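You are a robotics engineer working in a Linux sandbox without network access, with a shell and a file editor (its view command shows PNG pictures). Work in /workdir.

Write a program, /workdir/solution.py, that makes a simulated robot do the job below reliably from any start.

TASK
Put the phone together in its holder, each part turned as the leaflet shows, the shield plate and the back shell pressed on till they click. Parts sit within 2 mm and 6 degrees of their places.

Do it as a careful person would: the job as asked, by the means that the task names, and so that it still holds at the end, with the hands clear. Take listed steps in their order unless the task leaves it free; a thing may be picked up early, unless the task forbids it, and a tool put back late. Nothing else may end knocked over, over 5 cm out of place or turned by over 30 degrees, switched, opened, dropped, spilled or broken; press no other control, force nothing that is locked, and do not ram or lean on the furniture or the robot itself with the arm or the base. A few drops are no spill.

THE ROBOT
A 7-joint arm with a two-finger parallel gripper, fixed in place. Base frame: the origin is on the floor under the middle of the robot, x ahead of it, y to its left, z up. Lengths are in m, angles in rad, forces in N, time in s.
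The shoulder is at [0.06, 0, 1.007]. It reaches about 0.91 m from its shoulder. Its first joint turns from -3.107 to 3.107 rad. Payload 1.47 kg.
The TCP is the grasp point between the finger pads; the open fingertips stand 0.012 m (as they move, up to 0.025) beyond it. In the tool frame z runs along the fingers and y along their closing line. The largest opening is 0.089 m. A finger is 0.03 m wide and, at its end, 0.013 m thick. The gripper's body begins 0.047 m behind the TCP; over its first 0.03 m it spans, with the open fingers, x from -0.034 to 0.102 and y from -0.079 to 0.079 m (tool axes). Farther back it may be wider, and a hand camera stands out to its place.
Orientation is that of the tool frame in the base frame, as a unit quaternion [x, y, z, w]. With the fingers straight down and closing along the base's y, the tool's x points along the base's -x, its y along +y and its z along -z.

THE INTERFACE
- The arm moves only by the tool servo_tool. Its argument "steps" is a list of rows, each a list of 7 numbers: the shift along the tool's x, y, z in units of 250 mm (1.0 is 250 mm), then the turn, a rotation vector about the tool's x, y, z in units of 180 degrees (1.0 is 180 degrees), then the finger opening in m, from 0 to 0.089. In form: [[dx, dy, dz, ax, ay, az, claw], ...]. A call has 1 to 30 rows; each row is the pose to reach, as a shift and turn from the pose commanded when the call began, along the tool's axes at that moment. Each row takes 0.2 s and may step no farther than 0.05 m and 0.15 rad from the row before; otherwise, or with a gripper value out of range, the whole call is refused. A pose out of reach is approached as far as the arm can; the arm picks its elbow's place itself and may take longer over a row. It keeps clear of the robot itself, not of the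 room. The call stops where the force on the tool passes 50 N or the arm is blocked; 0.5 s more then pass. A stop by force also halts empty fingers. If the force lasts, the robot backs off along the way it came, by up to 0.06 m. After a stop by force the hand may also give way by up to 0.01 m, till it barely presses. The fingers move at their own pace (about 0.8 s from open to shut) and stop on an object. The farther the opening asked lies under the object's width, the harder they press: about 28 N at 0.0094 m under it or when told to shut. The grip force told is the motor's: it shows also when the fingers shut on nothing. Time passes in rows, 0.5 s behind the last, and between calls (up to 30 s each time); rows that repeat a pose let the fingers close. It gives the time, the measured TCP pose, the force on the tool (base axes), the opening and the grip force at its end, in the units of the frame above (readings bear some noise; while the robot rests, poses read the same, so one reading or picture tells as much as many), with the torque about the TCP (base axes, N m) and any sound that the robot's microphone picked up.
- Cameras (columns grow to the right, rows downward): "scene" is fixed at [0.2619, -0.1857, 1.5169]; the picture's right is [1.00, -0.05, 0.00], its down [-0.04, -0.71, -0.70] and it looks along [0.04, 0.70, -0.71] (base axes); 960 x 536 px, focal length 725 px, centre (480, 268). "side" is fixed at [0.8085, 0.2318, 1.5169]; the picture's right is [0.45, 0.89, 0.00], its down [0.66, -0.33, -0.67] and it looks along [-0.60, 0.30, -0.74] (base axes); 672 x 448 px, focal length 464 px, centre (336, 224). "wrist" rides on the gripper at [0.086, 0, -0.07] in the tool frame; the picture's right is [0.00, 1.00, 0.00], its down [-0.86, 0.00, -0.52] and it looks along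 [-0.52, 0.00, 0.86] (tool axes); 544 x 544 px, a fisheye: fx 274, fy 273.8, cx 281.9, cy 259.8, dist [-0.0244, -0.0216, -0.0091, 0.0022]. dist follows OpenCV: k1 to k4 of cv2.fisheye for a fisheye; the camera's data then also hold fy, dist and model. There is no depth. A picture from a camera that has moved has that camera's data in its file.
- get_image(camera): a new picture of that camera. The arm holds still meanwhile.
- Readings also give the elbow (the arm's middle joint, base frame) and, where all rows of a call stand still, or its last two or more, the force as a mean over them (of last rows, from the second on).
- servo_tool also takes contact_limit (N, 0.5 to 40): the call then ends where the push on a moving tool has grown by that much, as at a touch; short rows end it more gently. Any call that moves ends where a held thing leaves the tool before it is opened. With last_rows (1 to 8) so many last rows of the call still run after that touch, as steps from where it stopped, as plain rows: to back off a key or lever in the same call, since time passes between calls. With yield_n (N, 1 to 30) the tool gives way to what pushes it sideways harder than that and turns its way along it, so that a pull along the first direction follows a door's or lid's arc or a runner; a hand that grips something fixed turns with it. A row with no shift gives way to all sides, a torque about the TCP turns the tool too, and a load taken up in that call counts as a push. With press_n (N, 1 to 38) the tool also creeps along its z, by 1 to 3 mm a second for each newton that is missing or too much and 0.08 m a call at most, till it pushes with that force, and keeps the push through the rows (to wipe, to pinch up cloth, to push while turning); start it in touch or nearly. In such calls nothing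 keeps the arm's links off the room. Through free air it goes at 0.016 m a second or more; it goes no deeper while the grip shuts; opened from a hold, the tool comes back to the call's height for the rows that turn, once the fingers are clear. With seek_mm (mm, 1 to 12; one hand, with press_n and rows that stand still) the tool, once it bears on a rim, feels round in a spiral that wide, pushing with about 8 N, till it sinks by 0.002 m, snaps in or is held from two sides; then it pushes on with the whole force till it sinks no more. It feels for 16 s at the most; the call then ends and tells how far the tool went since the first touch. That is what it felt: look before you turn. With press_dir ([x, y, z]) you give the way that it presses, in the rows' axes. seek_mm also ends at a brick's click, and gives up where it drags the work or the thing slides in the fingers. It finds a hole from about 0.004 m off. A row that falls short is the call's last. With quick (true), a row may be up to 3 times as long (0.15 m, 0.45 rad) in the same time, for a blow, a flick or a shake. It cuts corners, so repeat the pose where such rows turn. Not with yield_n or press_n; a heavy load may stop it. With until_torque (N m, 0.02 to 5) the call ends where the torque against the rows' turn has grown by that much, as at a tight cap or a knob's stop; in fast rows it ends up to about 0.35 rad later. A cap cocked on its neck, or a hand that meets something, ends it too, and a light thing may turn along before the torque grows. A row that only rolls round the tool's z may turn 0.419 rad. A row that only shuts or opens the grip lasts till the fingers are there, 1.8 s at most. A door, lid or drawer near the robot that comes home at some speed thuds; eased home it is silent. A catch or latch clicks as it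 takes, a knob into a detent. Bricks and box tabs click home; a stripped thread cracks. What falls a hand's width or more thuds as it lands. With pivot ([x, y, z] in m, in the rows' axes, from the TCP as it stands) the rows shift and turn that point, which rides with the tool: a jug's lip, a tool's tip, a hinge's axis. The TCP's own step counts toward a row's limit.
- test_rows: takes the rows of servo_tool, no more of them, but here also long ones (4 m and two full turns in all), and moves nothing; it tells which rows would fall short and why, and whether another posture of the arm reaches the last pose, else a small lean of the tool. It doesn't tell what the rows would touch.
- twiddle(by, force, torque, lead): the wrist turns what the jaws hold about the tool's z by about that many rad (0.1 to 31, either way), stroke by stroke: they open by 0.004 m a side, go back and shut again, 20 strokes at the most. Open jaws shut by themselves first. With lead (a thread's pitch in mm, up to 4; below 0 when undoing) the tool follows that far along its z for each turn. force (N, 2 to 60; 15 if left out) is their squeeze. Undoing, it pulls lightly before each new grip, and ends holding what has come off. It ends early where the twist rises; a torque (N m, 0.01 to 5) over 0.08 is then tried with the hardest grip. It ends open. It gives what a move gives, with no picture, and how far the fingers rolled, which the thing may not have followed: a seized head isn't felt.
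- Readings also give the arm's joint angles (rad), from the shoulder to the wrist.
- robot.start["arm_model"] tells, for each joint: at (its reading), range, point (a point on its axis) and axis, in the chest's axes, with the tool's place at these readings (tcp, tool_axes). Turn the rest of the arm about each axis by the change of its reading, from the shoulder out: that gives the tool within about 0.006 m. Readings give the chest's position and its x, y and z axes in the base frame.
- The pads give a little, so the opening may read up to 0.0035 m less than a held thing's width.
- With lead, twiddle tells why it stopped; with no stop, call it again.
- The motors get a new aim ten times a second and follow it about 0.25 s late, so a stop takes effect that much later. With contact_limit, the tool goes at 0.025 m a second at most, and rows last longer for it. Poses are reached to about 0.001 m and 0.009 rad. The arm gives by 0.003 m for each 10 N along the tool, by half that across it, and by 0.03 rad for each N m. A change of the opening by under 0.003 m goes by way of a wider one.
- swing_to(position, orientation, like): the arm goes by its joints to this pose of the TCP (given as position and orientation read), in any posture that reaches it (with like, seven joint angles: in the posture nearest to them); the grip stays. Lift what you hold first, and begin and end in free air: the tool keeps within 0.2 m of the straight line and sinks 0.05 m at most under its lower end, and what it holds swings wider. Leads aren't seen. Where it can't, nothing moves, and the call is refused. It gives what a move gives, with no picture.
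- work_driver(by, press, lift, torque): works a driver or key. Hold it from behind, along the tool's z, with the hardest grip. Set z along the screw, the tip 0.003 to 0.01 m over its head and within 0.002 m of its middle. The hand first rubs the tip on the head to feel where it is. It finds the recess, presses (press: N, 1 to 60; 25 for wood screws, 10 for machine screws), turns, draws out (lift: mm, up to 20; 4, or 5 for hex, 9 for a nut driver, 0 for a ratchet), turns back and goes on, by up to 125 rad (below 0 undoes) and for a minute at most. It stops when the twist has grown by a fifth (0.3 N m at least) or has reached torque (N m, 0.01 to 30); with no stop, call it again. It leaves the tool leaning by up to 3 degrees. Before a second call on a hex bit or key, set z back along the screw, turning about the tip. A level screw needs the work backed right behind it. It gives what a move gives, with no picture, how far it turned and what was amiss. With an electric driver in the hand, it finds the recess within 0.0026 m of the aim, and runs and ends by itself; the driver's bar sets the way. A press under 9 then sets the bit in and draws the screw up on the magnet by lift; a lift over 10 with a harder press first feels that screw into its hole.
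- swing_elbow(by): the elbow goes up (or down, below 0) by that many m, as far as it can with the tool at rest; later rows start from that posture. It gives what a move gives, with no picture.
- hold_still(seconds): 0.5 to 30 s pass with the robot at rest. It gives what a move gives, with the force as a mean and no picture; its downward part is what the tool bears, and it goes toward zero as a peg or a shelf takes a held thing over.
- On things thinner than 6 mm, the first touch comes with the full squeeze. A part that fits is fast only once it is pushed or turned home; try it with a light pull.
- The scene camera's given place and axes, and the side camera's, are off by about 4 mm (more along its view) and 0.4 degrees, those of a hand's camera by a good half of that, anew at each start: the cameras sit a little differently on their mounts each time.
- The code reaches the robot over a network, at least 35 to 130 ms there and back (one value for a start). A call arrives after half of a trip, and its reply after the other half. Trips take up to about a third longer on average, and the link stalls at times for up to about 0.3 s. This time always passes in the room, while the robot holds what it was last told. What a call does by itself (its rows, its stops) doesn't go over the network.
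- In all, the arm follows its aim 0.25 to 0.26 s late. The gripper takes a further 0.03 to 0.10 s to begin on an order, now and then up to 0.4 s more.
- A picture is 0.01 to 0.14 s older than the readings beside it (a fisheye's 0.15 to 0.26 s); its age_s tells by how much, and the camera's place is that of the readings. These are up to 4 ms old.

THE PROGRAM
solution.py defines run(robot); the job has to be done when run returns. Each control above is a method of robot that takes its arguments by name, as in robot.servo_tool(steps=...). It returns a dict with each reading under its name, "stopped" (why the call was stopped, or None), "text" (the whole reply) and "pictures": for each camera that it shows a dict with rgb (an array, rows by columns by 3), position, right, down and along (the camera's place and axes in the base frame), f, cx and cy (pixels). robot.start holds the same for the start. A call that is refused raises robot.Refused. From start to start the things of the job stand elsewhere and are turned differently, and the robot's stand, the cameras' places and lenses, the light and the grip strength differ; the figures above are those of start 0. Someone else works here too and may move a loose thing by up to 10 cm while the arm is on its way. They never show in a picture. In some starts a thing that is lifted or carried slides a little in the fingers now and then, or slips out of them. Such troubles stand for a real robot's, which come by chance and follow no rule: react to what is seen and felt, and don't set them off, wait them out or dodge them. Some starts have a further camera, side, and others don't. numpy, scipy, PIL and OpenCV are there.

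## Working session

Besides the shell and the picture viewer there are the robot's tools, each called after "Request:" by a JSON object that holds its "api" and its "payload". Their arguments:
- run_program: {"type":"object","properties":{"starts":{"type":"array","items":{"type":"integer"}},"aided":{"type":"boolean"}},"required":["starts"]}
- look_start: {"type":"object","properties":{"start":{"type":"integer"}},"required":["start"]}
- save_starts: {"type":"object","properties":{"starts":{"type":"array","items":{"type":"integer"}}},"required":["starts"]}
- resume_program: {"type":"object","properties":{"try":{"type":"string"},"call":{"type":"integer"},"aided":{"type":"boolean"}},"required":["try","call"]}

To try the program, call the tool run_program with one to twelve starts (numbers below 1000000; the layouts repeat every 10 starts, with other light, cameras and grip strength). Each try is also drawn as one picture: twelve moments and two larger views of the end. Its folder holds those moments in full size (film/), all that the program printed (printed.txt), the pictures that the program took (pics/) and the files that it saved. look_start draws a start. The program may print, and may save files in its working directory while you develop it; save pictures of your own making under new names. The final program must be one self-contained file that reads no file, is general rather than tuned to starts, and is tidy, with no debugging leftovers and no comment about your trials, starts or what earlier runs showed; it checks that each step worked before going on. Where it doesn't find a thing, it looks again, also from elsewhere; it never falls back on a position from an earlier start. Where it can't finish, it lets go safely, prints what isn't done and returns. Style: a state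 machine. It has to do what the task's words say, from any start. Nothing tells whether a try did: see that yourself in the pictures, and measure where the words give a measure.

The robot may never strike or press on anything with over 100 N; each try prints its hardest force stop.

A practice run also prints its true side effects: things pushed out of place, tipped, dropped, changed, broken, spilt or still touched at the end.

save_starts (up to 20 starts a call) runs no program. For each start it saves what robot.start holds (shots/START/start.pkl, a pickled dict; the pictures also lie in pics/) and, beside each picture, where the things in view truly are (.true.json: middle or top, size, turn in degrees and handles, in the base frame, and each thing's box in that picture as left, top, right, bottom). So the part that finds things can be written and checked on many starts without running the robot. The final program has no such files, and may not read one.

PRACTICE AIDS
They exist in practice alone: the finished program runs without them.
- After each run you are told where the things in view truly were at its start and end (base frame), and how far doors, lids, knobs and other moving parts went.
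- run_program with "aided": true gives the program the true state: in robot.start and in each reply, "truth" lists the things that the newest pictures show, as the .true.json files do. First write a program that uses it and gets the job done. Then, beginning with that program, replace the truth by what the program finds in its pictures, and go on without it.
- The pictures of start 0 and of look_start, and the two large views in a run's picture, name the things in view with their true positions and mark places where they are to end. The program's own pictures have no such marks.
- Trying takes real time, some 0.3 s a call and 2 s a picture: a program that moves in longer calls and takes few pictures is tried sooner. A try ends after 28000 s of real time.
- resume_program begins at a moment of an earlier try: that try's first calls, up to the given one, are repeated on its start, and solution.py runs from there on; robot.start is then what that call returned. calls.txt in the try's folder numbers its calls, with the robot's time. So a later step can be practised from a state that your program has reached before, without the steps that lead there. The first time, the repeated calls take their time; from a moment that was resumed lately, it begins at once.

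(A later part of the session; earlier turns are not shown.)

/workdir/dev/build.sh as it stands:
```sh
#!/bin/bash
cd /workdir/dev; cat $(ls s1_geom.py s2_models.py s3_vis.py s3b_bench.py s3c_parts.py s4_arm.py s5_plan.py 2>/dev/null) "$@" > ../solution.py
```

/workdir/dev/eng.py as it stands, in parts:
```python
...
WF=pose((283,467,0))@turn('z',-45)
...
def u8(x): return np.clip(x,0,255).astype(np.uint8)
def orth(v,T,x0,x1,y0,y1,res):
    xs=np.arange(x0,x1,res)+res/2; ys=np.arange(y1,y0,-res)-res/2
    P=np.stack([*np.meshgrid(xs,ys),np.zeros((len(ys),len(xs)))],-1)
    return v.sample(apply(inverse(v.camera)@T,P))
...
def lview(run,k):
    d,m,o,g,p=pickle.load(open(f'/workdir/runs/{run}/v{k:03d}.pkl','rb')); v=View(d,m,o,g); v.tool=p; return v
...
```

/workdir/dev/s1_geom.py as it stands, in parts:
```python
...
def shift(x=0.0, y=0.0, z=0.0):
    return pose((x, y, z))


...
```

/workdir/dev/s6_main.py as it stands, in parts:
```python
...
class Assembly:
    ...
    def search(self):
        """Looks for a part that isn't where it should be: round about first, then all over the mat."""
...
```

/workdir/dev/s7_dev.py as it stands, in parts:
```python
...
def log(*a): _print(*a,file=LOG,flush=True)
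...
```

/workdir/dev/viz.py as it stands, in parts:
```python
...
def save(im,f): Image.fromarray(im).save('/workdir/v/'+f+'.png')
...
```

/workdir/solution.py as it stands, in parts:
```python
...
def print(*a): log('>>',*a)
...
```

View /workdir/runs/052_start228/film.png

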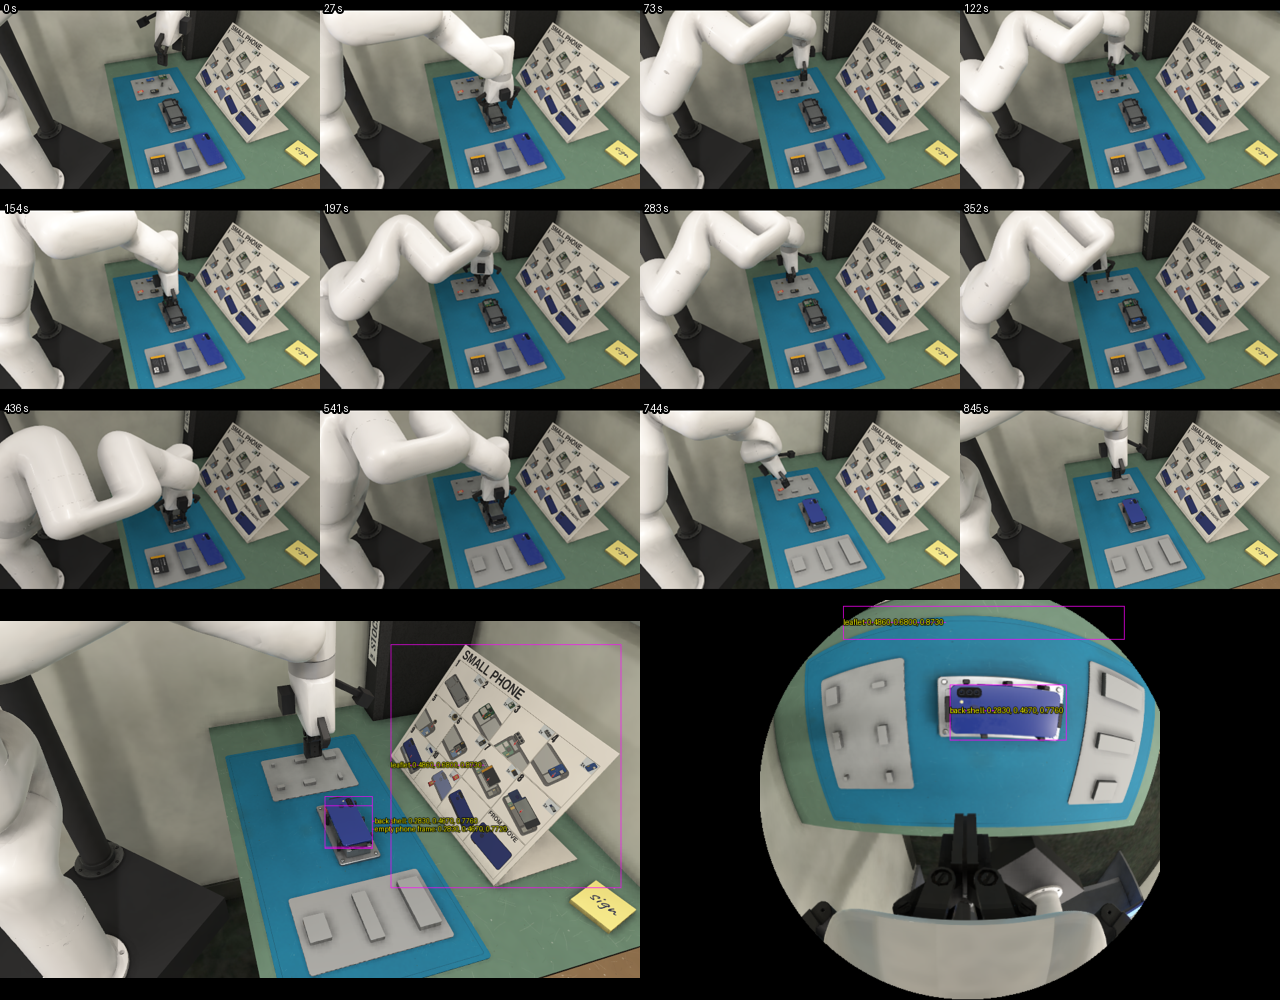

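Request:
{"api": "run_program", "payload": {"starts": [230,231,232,233,235,236,237,239,242,243]}}

```text
start 230: the program ran to its end; ended at 1000 s after 627 calls; force stops 0; side effects: none; picture: runs/053_start230/film.png
truly, at the start (base frame, m): logic board middle [0.143, 0.658, 0.753], turned -49.0 degrees; camera block middle [0.187, 0.601, 0.751], turned -46.0 degrees; port board middle [0.086, 0.616, 0.755], turned -34.0 degrees; coin motor middle [0.094, 0.557, 0.747], turned -21.0 degrees; small loudspeaker middle [0.144, 0.578, 0.752], turned -66.0 degrees; pouch cell middle [0.341, 0.236, 0.756], turned -45.0 degrees; sim carrier middle [0.075, 0.518, 0.746], turned -43.0 degrees; shield plate middle [0.41, 0.303, 0.755], turned -44.0 degrees; back shell middle [0.471, 0.366, 0.756], turned -45.0 degrees; empty phone frame middle [0.283, 0.467, 0.772], turned -45.0 degrees
truly, at the end (base frame, m): logic board middle [0.246, 0.494, 0.774], turned -45.0 degrees; camera block middle [0.266, 0.513, 0.774], turned -46.0 degrees; port board middle [0.315, 0.425, 0.772], turned -44.0 degrees; small loudspeaker middle [0.315, 0.425, 0.774], turned -45.0 degrees; pouch cell middle [0.288, 0.462, 0.773], turned -45.0 degrees; sim carrier middle [0.238, 0.487, 0.771], turned -45.0 degrees; shield plate middle [0.283, 0.467, 0.776], turned -45.0 degrees; back shell middle [0.283, 0.467, 0.776], turned -45.0 degrees; empty phone frame middle [0.283, 0.467, 0.772], turned -45.0 degrees; leaflet middle [0.418, 0.727, 0.873], turned -59.0 degrees
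<find_bench><calibrate><survey>|log:ipsipli|cam:ipsipsipli|por:ipli|coi:ipsipli|lou:ipsipli|pou:ipli|shi:iplin*Si|bac:iplin*Si|sim:ipsip<insert><push_home>|Non:<finish> OK [] cpu 118

start 231: the program ran to its end; ended at 942 s after 569 calls; force stops 0; side effects: none; picture: runs/053_start231/film.png
truly, at the start (base frame, m): logic board middle [0.132, 0.666, 0.755], turned -43.0 degrees; camera block middle [0.123, 0.597, 0.748], turned -43.0 degrees; port board middle [0.082, 0.62, 0.755], turned -45.0 degrees; coin motor middle [0.083, 0.562, 0.747], turned -69.0 degrees; small loudspeaker middle [0.143, 0.56, 0.755], turned -45.0 degrees; pouch cell middle [0.337, 0.235, 0.756], turned -44.0 degrees; sim carrier middle [0.106, 0.509, 0.751], turned -37.0 degrees; shield plate middle [0.411, 0.298, 0.755], turned -56.0 degrees; back shell middle [0.471, 0.366, 0.756], turned -45.0 degrees; empty phone frame middle [0.283, 0.467, 0.772], turned -45.0 degrees
truly, at the end (base frame, m): logic board middle [0.246, 0.494, 0.774], turned -45.0 degrees; camera block middle [0.265, 0.513, 0.774], turned -45.0 degrees; port board middle [0.315, 0.425, 0.772], turned -45.0 degrees; small loudspeaker middle [0.315, 0.425, 0.774], turned -45.0 degrees; pouch cell middle [0.288, 0.462, 0.773], turned -45.0 degrees; sim carrier middle [0.237, 0.487, 0.771], turned -45.0 degrees; shield plate middle [0.283, 0.467, 0.776], turned -45.0 degrees; back shell middle [0.283, 0.467, 0.776], turned -45.0 degrees; empty phone frame middle [0.283, 0.467, 0.772], turned -45.0 degrees; leaflet middle [0.457, 0.656, 0.873], turned -47.0 degrees
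<find_bench><calibrate><survey>|log:ipli|cam:ipsipli|por:ipli|coi:ip<back_off>i<search>ipsipli|lou:ipli|pou:ipli|shi:iplin*Si|bac:iplin*Si|sim:ipsip<insert><push_home>|Non:<finish> OK [] cpu 90

start 232: the program ran to its end; ended at 941 s after 598 calls; force stops 0; side effects: none; picture: runs/053_start232/film.png
truly, at the start (base frame, m): logic board middle [0.134, 0.672, 0.755], turned -45.0 degrees; camera block middle [0.131, 0.603, 0.748], turned -73.0 degrees; port board middle [0.082, 0.62, 0.755], turned -45.0 degrees; coin motor middle [0.094, 0.578, 0.747], turned -44.0 degrees; small loudspeaker middle [0.143, 0.56, 0.755], turned -45.0 degrees; pouch cell middle [0.346, 0.234, 0.756], turned -48.0 degrees; sim carrier middle [0.057, 0.545, 0.746], turned -47.0 degrees; shield plate middle [0.403, 0.307, 0.755], turned -53.0 degrees; back shell middle [0.473, 0.359, 0.756], turned -45.0 degrees; empty phone frame middle [0.283, 0.467, 0.772], turned -45.0 degrees; leaflet middle [0.396, 0.708, 0.873], turned -47.0 degrees
truly, at the end (base frame, m): logic board middle [0.246, 0.494, 0.774], turned -45.0 degrees; camera block middle [0.266, 0.513, 0.774], turned -45.0 degrees; port board middle [0.314, 0.425, 0.772], turned -45.0 degrees; small loudspeaker middle [0.315, 0.426, 0.774], turned -45.0 degrees; pouch cell middle [0.288, 0.462, 0.773], turned -45.0 degrees; sim carrier middle [0.237, 0.487, 0.771], turned -45.0 degrees; shield plate middle [0.283, 0.467, 0.776], turned -45.0 degrees; back shell middle [0.283, 0.467, 0.776], turned -45.0 degrees; empty phone frame middle [0.283, 0.467, 0.772], turned -45.0 degrees; leaflet middle [0.396, 0.708, 0.873], turned -47.0 degrees
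<find_bench><calibrate><survey>|log:ipli|cam:ipsiplini|por:ipli|coi:ipsiplini|lou:ipli|pou:ipli|shi:iplin*Si|bac:ipiplin*Si|sim:ip<shove>ipsip<insert><push_home>|Non:<finish> OK [] cpu 83

start 233: the program ran to its end; ended at 988 s after 646 calls; force stops 0; side effects: none; picture: runs/053_start233/film.png
truly, at the start (base frame, m): logic board middle [0.142, 0.649, 0.752], turned -64.0 degrees; camera block middle [0.185, 0.601, 0.748], turned -49.0 degrees; port board middle [0.082, 0.62, 0.755], turned -45.0 degrees; coin motor middle [0.057, 0.576, 0.747], turned -46.0 degrees; small loudspeaker middle [0.123, 0.558, 0.751], turned -7.0 degrees; pouch cell middle [0.343, 0.23, 0.756], turned -50.0 degrees; sim carrier middle [0.095, 0.512, 0.755], turned -45.0 degrees; shield plate middle [0.405, 0.299, 0.755], turned -45.0 degrees; back shell middle [0.471, 0.366, 0.756], turned -45.0 degrees; empty phone frame middle [0.283, 0.467, 0.772], turned -45.0 degrees
truly, at the end (base frame, m): logic board middle [0.246, 0.494, 0.774], turned -45.0 degrees; camera block middle [0.266, 0.512, 0.774], turned -45.0 degrees; port board middle [0.315, 0.425, 0.772], turned -45.0 degrees; small loudspeaker middle [0.315, 0.425, 0.774], turned -44.0 degrees; pouch cell middle [0.288, 0.462, 0.773], turned -45.0 degrees; sim carrier middle [0.238, 0.487, 0.771], turned -45.0 degrees; shield plate middle [0.283, 0.467, 0.776], turned -45.0 degrees; back shell middle [0.283, 0.467, 0.776], turned -45.0 degrees; empty phone frame middle [0.283, 0.467, 0.772], turned -45.0 degrees; leaflet middle [0.396, 0.731, 0.873], turned -54.0 degrees
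<find_bench><calibrate><survey>|log:ipsiplini|cam:ipsipli|por:iplini|coi:ipsipli|lou:ipsipli|pou:ipli|shi:iplin*Si|bac:iplin*Si|sim:ip<insert><push_home>|Non:<finish> OK [] cpu 96

start 235: the program ran to its end; ended at 954 s after 638 calls; force stops 0; side effects: none; picture: runs/053_start235/film.png
truly, at the start (base frame, m): logic board middle [0.144, 0.661, 0.754], turned -44.0 degrees; camera block middle [0.175, 0.59, 0.748], turned -39.0 degrees; port board middle [0.081, 0.618, 0.755], turned -40.0 degrees; coin motor middle [0.077, 0.559, 0.747], turned -68.0 degrees; small loudspeaker middle [0.133, 0.57, 0.751], turned -45.0 degrees; pouch cell middle [0.341, 0.236, 0.756], turned -45.0 degrees; sim carrier middle [0.095, 0.512, 0.755], turned -45.0 degrees; shield plate middle [0.402, 0.294, 0.755], turned -42.0 degrees; back shell middle [0.469, 0.37, 0.756], turned -46.0 degrees; empty phone frame middle [0.283, 0.467, 0.772], turned -45.0 degrees
truly, at the end (base frame, m): logic board middle [0.246, 0.494, 0.774], turned -45.0 degrees; camera block middle [0.266, 0.513, 0.774], turned -44.0 degrees; port board middle [0.315, 0.425, 0.772], turned -46.0 degrees; coin motor middle [0.334, 0.444, 0.774], turned -79.0 degrees; small loudspeaker middle [0.315, 0.425, 0.774], turned -45.0 degrees; pouch cell middle [0.287, 0.462, 0.773], turned -45.0 degrees; sim carrier middle [0.238, 0.487, 0.771], turned -45.0 degrees; shield plate middle [0.283, 0.467, 0.776], turned -45.0 degrees; back shell middle [0.283, 0.467, 0.776], turned -45.0 degrees; empty phone frame middle [0.283, 0.467, 0.772], turned -45.0 degrees; leaflet middle [0.487, 0.664, 0.873], turned -37.0 degrees
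<find_bench><calibrate><survey>|log:ipsipli|cam:ipsipli|por:ipli|coi:ipsipli|lou:ipsipli|pou:iplini|shi:iplin*Si|bac:iplin*Si|sim:ip<insert><push_home>|Non:<finish> OK [] cpu 99

start 236: the program ran to its end; ended at 1023 s after 666 calls; force stops 0; side effects: none; picture: runs/053_start236/film.png
truly, at the start (base frame, m): logic board middle [0.134, 0.672, 0.755], turned -45.0 degrees; camera block middle [0.125, 0.603, 0.748], turned -36.0 degrees; port board middle [0.082, 0.62, 0.755], turned -45.0 degrees; coin motor middle [0.035, 0.573, 0.756], turned -45.0 degrees; small loudspeaker middle [0.179, 0.622, 0.751], turned -41.0 degrees; pouch cell middle [0.34, 0.242, 0.756], turned -42.0 degrees; sim carrier middle [0.08, 0.564, 0.746], turned -52.0 degrees; shield plate middle [0.416, 0.297, 0.755], turned -43.0 degrees; back shell middle [0.471, 0.366, 0.756], turned -45.0 degrees
truly, at the end (base frame, m): logic board middle [0.246, 0.494, 0.774], turned -45.0 degrees; camera block middle [0.266, 0.513, 0.774], turned -45.0 degrees; port board middle [0.315, 0.426, 0.772], turned -45.0 degrees; small loudspeaker middle [0.314, 0.426, 0.774], turned -45.0 degrees; pouch cell middle [0.288, 0.462, 0.773], turned -45.0 degrees; sim carrier middle [0.237, 0.487, 0.771], turned -45.0 degrees; shield plate middle [0.283, 0.467, 0.776], turned -45.0 degrees; back shell middle [0.283, 0.467, 0.776], turned -45.0 degrees; empty phone frame middle [0.283, 0.467, 0.772], turned -45.0 degrees; leaflet middle [0.449, 0.667, 0.873], turned -46.0 degrees
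<find_bench><calibrate><survey>|log:ipli|cam:ipsiplinini|por:ipli|coi:ipli|lou:ipsiplini|pou:ipli|shi:iplin*Si|bac:iplin*Si|sim:ipsip<insert><push_home>|Non:<finish> OK [] cpu 84

start 237: the program ran to its end; ended at 887 s after 549 calls; force stops 0; side effects: none; picture: runs/053_start237/film.png
truly, at the start (base frame, m): logic board middle [0.125, 0.664, 0.755], turned -39.0 degrees; camera block middle [0.161, 0.627, 0.748], turned -42.0 degrees; port board middle [0.082, 0.62, 0.755], turned -45.0 degrees; coin motor middle [0.046, 0.575, 0.747], turned -52.0 degrees; small loudspeaker middle [0.144, 0.56, 0.755], turned -41.0 degrees; pouch cell middle [0.341, 0.236, 0.756], turned -45.0 degrees; sim carrier middle [0.078, 0.553, 0.746], turned -63.0 degrees; shield plate middle [0.401, 0.299, 0.755], turned -38.0 degrees; back shell middle [0.471, 0.366, 0.756], turned -45.0 degrees; empty phone frame middle [0.283, 0.467, 0.772], turned -45.0 degrees; leaflet middle [0.417, 0.695, 0.873], turned -52.0 degrees
truly, at the end (base frame, m): logic board middle [0.246, 0.494, 0.774], turned -45.0 degrees; camera block middle [0.266, 0.513, 0.774], turned -45.0 degrees; port board middle [0.315, 0.425, 0.772], turned -45.0 degrees; small loudspeaker middle [0.315, 0.425, 0.774], turned -46.0 degrees; pouch cell middle [0.288, 0.461, 0.773], turned -45.0 degrees; sim carrier middle [0.238, 0.487, 0.771], turned -45.0 degrees; shield plate middle [0.283, 0.467, 0.776], turned -45.0 degrees; back shell middle [0.283, 0.467, 0.776], turned -45.0 degrees; empty phone frame middle [0.283, 0.467, 0.772], turned -45.0 degrees; leaflet middle [0.417, 0.695, 0.873], turned -52.0 degrees
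<find_bench><calibrate><survey>|log:ipli|cam:ipsiplinini|por:ipli|coi:ipsipli|lou:ipli|pou:ipli|shi:iplin*Si|bac:iplin*Si|sim:ipsip<insert><push_home>|Non:<finish> OK [] cpu 76

start 239: the program ran to its end; ended at 872 s after 583 calls; force stops 0; side effects: none; picture: runs/053_start239/film.png
truly, at the start (base frame, m): logic board middle [0.145, 0.645, 0.751], turned -44.0 degrees; camera block middle [0.207, 0.617, 0.748], turned -47.0 degrees; port board middle [0.078, 0.616, 0.755], turned -46.0 degrees; coin motor middle [0.109, 0.584, 0.747], turned -41.0 degrees; small loudspeaker middle [0.143, 0.561, 0.755], turned -34.0 degrees; pouch cell middle [0.347, 0.235, 0.756], turned -40.0 degrees; sim carrier middle [0.073, 0.554, 0.746], turned -24.0 degrees; shield plate middle [0.407, 0.306, 0.755], turned -47.0 degrees; back shell middle [0.471, 0.366, 0.756], turned -45.0 degrees; empty phone frame middle [0.283, 0.467, 0.772], turned -45.0 degrees; leaflet middle [0.425, 0.673, 0.873], turned -49.0 degrees
truly, at the end (base frame, m): logic board middle [0.246, 0.494, 0.774], turned -45.0 degrees; camera block middle [0.266, 0.513, 0.774], turned -45.0 degrees; port board middle [0.315, 0.425, 0.772], turned -44.0 degrees; small loudspeaker middle [0.315, 0.425, 0.774], turned -46.0 degrees; pouch cell middle [0.288, 0.462, 0.773], turned -45.0 degrees; sim carrier middle [0.238, 0.487, 0.771], turned -45.0 degrees; shield plate middle [0.283, 0.467, 0.776], turned -45.0 degrees; back shell middle [0.283, 0.467, 0.776], turned -45.0 degrees; empty phone frame middle [0.283, 0.467, 0.772], turned -45.0 degrees; leaflet middle [0.425, 0.673, 0.873], turned -49.0 degrees
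<find_bench><calibrate><survey>|log:ipsipli|cam:ipsipli|por:ipli|coi:ipsipli|lou:ipli|pou:ipli|shi:iplin*Si|bac:iplin*Si|sim:ipsip<insert><push_home>|Non:<finish> OK [] cpu 86

start 242: the program ran to its end; ended at 833 s after 562 calls; force stops 0; side effects: none; picture: runs/053_start242/film.png
truly, at the start (base frame, m): logic board middle [0.134, 0.672, 0.755], turned -45.0 degrees; camera block middle [0.131, 0.603, 0.748], turned -73.0 degrees; port board middle [0.082, 0.62, 0.755], turned -45.0 degrees; coin motor middle [0.094, 0.578, 0.747], turned -44.0 degrees; small loudspeaker middle [0.143, 0.56, 0.755], turned -45.0 degrees; pouch cell middle [0.346, 0.234, 0.756], turned -48.0 degrees; sim carrier middle [0.057, 0.545, 0.746], turned -47.0 degrees; shield plate middle [0.403, 0.307, 0.755], turned -53.0 degrees; back shell middle [0.473, 0.359, 0.756], turned -45.0 degrees; empty phone frame middle [0.283, 0.467, 0.772], turned -45.0 degrees
truly, at the end (base frame, m): logic board middle [0.246, 0.494, 0.774], turned -45.0 degrees; port board middle [0.315, 0.425, 0.772], turned -46.0 degrees; small loudspeaker middle [0.314, 0.426, 0.774], turned -45.0 degrees; pouch cell middle [0.287, 0.462, 0.773], turned -45.0 degrees; shield plate middle [0.283, 0.467, 0.776], turned -45.0 degrees; back shell middle [0.283, 0.467, 0.776], turned -45.0 degrees; empty phone frame middle [0.283, 0.467, 0.772], turned -45.0 degrees; leaflet middle [0.396, 0.708, 0.873], turned -47.0 degrees
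<find_bench><calibrate><survey>|log:ipli|cam:ipsipli|por:ipli|coi:ipsipli|lou:ipli|pou:ipli|shi:iplin*Si|bac:iplin*Si|sim:ipsip<insert><push_home>|Non:<finish> OK [] cpu 69

start 243: the program ran to its end; ended at 943 s after 611 calls; force stops 0; side effects: none; picture: runs/053_start243/film.png
truly, at the start (base frame, m): logic board middle [0.142, 0.649, 0.752], turned -64.0 degrees; camera block middle [0.185, 0.601, 0.748], turned -49.0 degrees; port board middle [0.082, 0.62, 0.755], turned -45.0 degrees; small loudspeaker middle [0.123, 0.558, 0.751], turned -7.0 degrees; pouch cell middle [0.343, 0.23, 0.756], turned -50.0 degrees; sim carrier middle [0.095, 0.512, 0.755], turned -45.0 degrees; shield plate middle [0.405, 0.299, 0.755], turned -45.0 degrees; back shell middle [0.471, 0.366, 0.756], turned -45.0 degrees
truly, at the end (base frame, m): logic board middle [0.246, 0.494, 0.774], turned -45.0 degrees; camera block middle [0.265, 0.513, 0.774], turned -46.0 degrees; port board middle [0.315, 0.425, 0.772], turned -45.0 degrees; pouch cell middle [0.287, 0.462, 0.773], turned -45.0 degrees; sim carrier middle [0.237, 0.487, 0.771], turned -45.0 degrees; shield plate middle [0.283, 0.467, 0.776], turned -45.0 degrees; back shell middle [0.283, 0.467, 0.776], turned -45.0 degrees; empty phone frame middle [0.283, 0.467, 0.772], turned -45.0 degrees; leaflet middle [0.396, 0.731, 0.873], turned -54.0 degrees
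<find_bench><calibrate><survey>|log:ipsipli|cam:ipsipli|por:ipli|coi:ipsipli|lou:ipsiplini|pou:ipli|shi:iplin*Si|bac:iplin*Si|sim:ip<insert><push_home>|Non:<finish> OK [] cpu 99
```

```bash
cd /workdir; cp -r dev/s?_*.py dev/s3?_*.py $(mkdir -p dev/bak053; echo dev/bak053); awk '/^next_part coin motor/,/^next_part loudspeaker/' runs/053_start231/log.txt | cut -c1-170; ls -t *.png dev/*.png 2>/dev/null | head -40; grep -hE "STOP|FORCE" runs/05[23]_start*/log.txt | cut -c1-160
```

```text
next_part coin motor call 177 pic 41 t336
inspect coin motor call 177 pic 41 t336
    fit 3 (-208.7,-74.9,45.1|-131/6) q0.31 [  1.46  -0.49   0.32  -7.55 -22.68   8.42]
pick coin motor call 188 pic 44 t358
    plan f90 t0 r-0 a0 d3.3 o7 > (-249.8,-100.8,53.5|0/0)
    fit 1 (-208.8,-75.0,44.5|-131/0) q1.00 [ 0.28  0.    0.    0.    0.   -0.58]
    settle False [ 0.17  0.05 -0.78  0.    0.   -0.  ] [-1.4 -0.9  1.9] 7s
    push True (-208.6,-74.5,70.3|90/180) 745.2 [ 0.1 -1.2  3.8]
    grip 4.9 -> 4.6 0.0N tip 745.0 [ 0.4 -2.   3.8]
back_off coin motor call 205 pic 45 t381
    grip 10.6 -> 10.0 0.0N tip 745.1 [ 0.4 -0.3  2.7]
inspect coin motor call 207 pic 45 t384
    fit 2 (-209.5,-72.2,41.4|-130/9) q1.44 [-1.35 -2.35 -3.09  6.56 -5.63  1.16]
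    locate coin motor None
search coin motor call 214 pic 47 t396
    locate coin motor (-214.3,3.0,45.1|-160/15)
inspect coin motor call 224 pic 51 t420
    fit 2 (-215.3,3.5,45.2|-151/7) q0.37 [ 0.58 -0.37  0.72  1.14 -6.85  8.79]
pick coin motor call 230 pic 53 t436
    plan f-180 t0 r-0 a0 d3.3 o7 > (-249.8,-100.8,53.5|0/0)
    fit 1 (-215.0,3.8,44.5|-151/0) q0.62 [-0.3  -0.14 -0.   -0.   -0.   -0.14]
    settle False [ 0.51  0.25 -0.68 -0.06  0.15  0.1 ] [-0.5  2.2  2.9] 7s
    push True (-215.7,3.8,70.2|-180/180) 745.1 [-0.3  1.   4.6]
    grip 4.9 -> 10.3 13.4N tip 745.2 [-0.3 -1.7  7.4]
set_down coin motor call 246 pic 54 t456
    settle True [-0.29  0.22  0.5  -0.   -0.    0.17] [ 0.3 -0.7 -0.7] 1s
    grip 15.3 -> 15.3 0.1N tip 754.2 [ 0.1 -0.3 -0.1]
inspect coin motor call 252 pic 54 t465
    fit 2 (-249.6,-100.5,54.0|63/6) q0.33 [ 0.21  0.24  0.44  5.72  2.43 62.63]
pick coin motor call 259 pic 56 t478
    plan f90 t0 r-0 a0 d5.5 o7 > (52.0,19.2,71.8|0/0)
    fit 1 (-249.4,-101.4,53.5|61/0) q0.23 [-0.6  -0.42 -0.    0.   -0.   -1.67]
    settle True [-0.14  0.34  0.27  0.26 -0.02 -0.11] [ 0.8 -0.2  0.1] 1s
    grip 1.9 -> 10.4 15.1N tip 751.1 [ 0.1 -0.2 -0.4]
    fit 1 (-249.5,-101.0,53.5|0/0) q0.15 [-0.04 -0.39  0.    0.02  0.   -0.  ]
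lay_in coin motor call 268 pic 58 t490
    fit 1 (52.7,18.7,82.8|0/0) q0.26 [ 0.03 -0.   -0.26 -0.01  0.29 -0.  ]
    settle True [-0.19  0.28 -0.77  0.04  0.06  0.21] [-0.4 -0.6  0. ] 12s
    grip 15.4 -> 15.5 0.1N tip 778.6 [ 0.9 -0.1  0.8]
inspect coin motor call 290 pic 59 t515
    fit 2 (51.6,19.6,71.9|-18/5) q0.26 [ -0.34   0.38   0.11  -1.15  -5.09 -17.71]
    SEAT coin motor True [0.65 0.   0.55] [ -0.34   0.38   0.11  -1.15  -5.09 -17.71]
part_done coin motor call 296 pic 61 t526
>> The coin motor is in its place.
next_part loudspeaker call 296 pic 61 t526
    STOP stopped in row 5: the force on the tool changed by as much as was asked; the commanded pose now lies on the row's line, as far along as the tool got (-
    STOP stopped in row 5: the force on the tool changed by as much as was asked; the commanded pose now lies on the row's line, as far along as the tool got (-
    STOP stopped in row 2: the force on the tool changed by as much as was asked; the commanded pose now lies on the row's line, as far along as the tool got (-
    STOP stopped in row 5: the force on the tool changed by as much as was asked; the commanded pose now lies on the row's line, as far along as the tool got (-
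    STOP stopped in row 5: the force on the tool changed by as much as was asked; the commanded pose now lies on the row's line, as far along as the tool got (-
    STOP stopped in row 5: the force on the tool changed by as much as was asked; the commanded pose now lies on the row's line, as far along as the tool got (-
    STOP stopped in row 5: the force on the tool changed by as much as was asked; the commanded pose now lies on the row's line, as far along as the tool got (-
    STOP stopped in row 5: the force on the tool changed by as much as was asked; the commanded pose now lies on the row's line, as far along as the tool got (-
    STOP stopped in row 5: the force on the tool changed by as much as was asked; the commanded pose now lies on the row's line, as far along as the tool got (-
    STOP stopped in row 5: the force on the tool changed by as much as was asked; the commanded pose now lies on the row's line, as far along as the tool got (-
```

```bash
cd /workdir; cat dev/eng.py | head -60; ls /tmp/*.png 2>/dev/null | grep -iE "leaf|mot" | head
```

```text
import pickle,time,sys,json,os
for _f in ['s1_geom.py','s2_models.py','s3_vis.py','s3b_bench.py','s3c_parts.py','s4_arm.py','s5_plan.py']:
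    if os.path.exists('/workdir/dev/'+_f): exec(compile(open('/workdir/dev/'+_f).read(),_f,'exec'))
from viz import mont,save,gam,grid
WF=pose((283,467,0))@turn('z',-45)
def lv(s,n,mount=None,run='005'):
    d=pickle.load(open(f'/workdir/runs/{run}_start{s}/{n}.pkl','rb')); v=View(d['pictures']['wrist'],mount,d['read']['grip_width']*1000); v.read=d['read']; return v
def u8(x): return np.clip(x,0,255).astype(np.uint8)
def orth(v,T,x0,x1,y0,y1,res):
    xs=np.arange(x0,x1,res)+res/2; ys=np.arange(y1,y0,-res)-res/2
    P=np.stack([*np.meshgrid(xs,ys),np.zeros((len(ys),len(xs)))],-1)
    return v.sample(apply(inverse(v.camera)@T,P))
def gridmm(im,x0,x1,y0,y1,res,step=5): return grid(im,x0/1e3,x1/1e3,y0/1e3,y1/1e3,res/1e3,step/1e3)
from PIL import Image
import glob
np.set_printoptions(precision=2,suppress=True,linewidth=170)
def lp(f,mount=None,opening=89):
    d=json.load(open(f[:-4]+'.json')); d['rgb']=np.array(Image.open(f).convert('RGB')); return View(d,mount,opening)
def wt(T): return twist(inverse(WF)@T)*[1,1,1,57.3,57.3,57.3]
def wp(T): p=apply(inverse(WF),T[:3,3]); return f'({p[0]:.1f},{p[1]:.1f},{p[2]-700:.1f}|{wrap(heading(T)+45):.0f}/{lean(T):.0f})'
def lview(run,k):
    d,m,o,g,p=pickle.load(open(f'/workdir/runs/{run}/v{k:03d}.pkl','rb')); v=View(d,m,o,g); v.tool=p; return v
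def lsnap(run,call):
    f=sorted(glob.glob(f'/workdir/runs/{run}/s{call:04d}_*.pkl'))[0]; d=pickle.load(open(f,'rb')); b=d['bench']
    B=Bench.__new__(Bench); B.__dict__.update(b); B.trays={z:(tray_shape(z,TRAYS[z].values()),t) for z,t in b['trays'].items()}; return B,d
def rel(A,B): return twist(inverse(A)@B)*[1,1,1,57.3,57.3,57.3]
```

```bash
cd /workdir/dev; export OMP_NUM_THREADS=1; cat > t_mo.py <<'E'
from eng import *
import re
tiles=[]
for run in ['053_start231','053_start235','053_start236','053_start239']:
    L=open(f'/workdir/runs/{run}/log.txt').read().split('\n')
    i=[k for k,l in enumerate(L) if l.startswith('lay_in coin')][-1]
    pic=int(re.search(r'pic (\d+)',L[i]).group(1))
    row=[]
    for k,(x,y,z) in [(pic-4,(-249.8,-100.8,757)),(pic-3,(-249.8,-100.8,757)),(pic-2,(-249.8,-100.8,757)),(pic-1,(-249.8,-100.8,757)),(pic+1,(52,19.4,775.3)),(pic+2,(52,19.4,775.3))]:
        v=lview(run,k); rgb,_=orth(v,WF@shift(x,y,z),-10,10,-10,10,0.1); row.append(u8(255*(np.clip(rgb,0,255)/255)**0.7))
    tiles.append(np.hstack(row))
Image.fromarray(np.vstack(tiles)).save('/tmp/motor_close.png')
E
python t_mo.py; ls /tmp/*.png | head -80 | tr '\n' ' '
```

```text
/tmp/motor_close.png 
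```

View /tmp/motor_close.png

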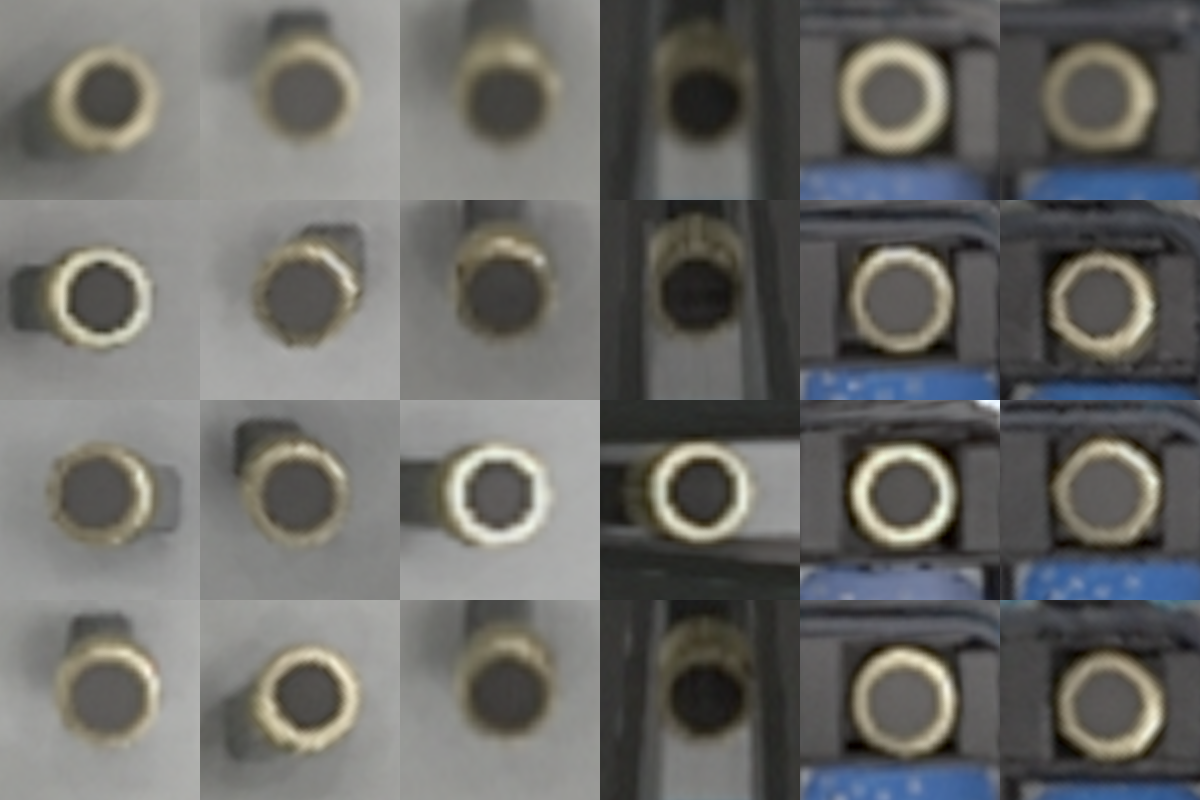

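```bash
cd /workdir/dev; ./build.sh s6_main.py; cd ..; cp solution.py final_candidate_3.py
python - <<'E'
import ast,re,collections
src=open('/workdir/solution.py').read(); t=ast.parse(src)
print(len(src.split('\n')),'lines; longest',max(map(len,src.split('\n'))))
names=collections.Counter(re.findall(r'[A-Za-z_]\w*',src))
defs=[n.name for n in ast.walk(t) if isinstance(n,(ast.FunctionDef,ast.ClassDef))]+[x.id for n in t.body if isinstance(n,ast.Assign) for y in n.targets for x in ast.walk(y) if isinstance(x,ast.Name)]
print('unused:',[d for d in defs if names[d]<2])
ns={}; exec(compile(src,'solution.py','exec'),ns); print('run' in ns)
E
grep -nE "open\(|pickle|truth|DEV|TODO|debug|trial|start [0-9]|run [0-9]|import " solution.py; grep -n "print(" solution.py; grep -nE "^\s*#|  # " solution.py | grep -v -- "-----"
```

```text
1774 lines; longest 120
unused: []
True
5:import collections
6:import dataclasses
7:import functools
8:import itertools
9:import re
11:import cv2
12:import numpy as np
13:from scipy.spatial.transform import Rotation
1390:                print(f"The robot refused a move: {refusal}")
1594:        print(f"The {self.name} slipped out of the fingers.")
1755:        print(f"The {self.name} is in its place.")
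1769:        print("Not done: " + ", ".join(self.left) + "." if self.left else "The phone is put together.")
205:# Usual colour of each material where the trays read 140, and the spread of its log brightness.
216:# Parts are drawn as they lie in the phone: x along it, away from its cameras, and z up.
251:# The most misfit that a true match of each part leaves.
256:# Places in the phone, from the middle of the frame's underside.
276:# The mat and what stands on it, each from the middle of the mat's surface under it.
440:        if ("brass", "top") in shape.patches:  # It mirrors light and dark alike, so only its hue tells.
1092:# How far the fingertips reach below the small, thick parts, which would tumble if they fell far.
1353:# Shifts along and across the frame. It ends off the middle, so that a part that hasn't dropped in
1354:# is seen to be out of place.
```

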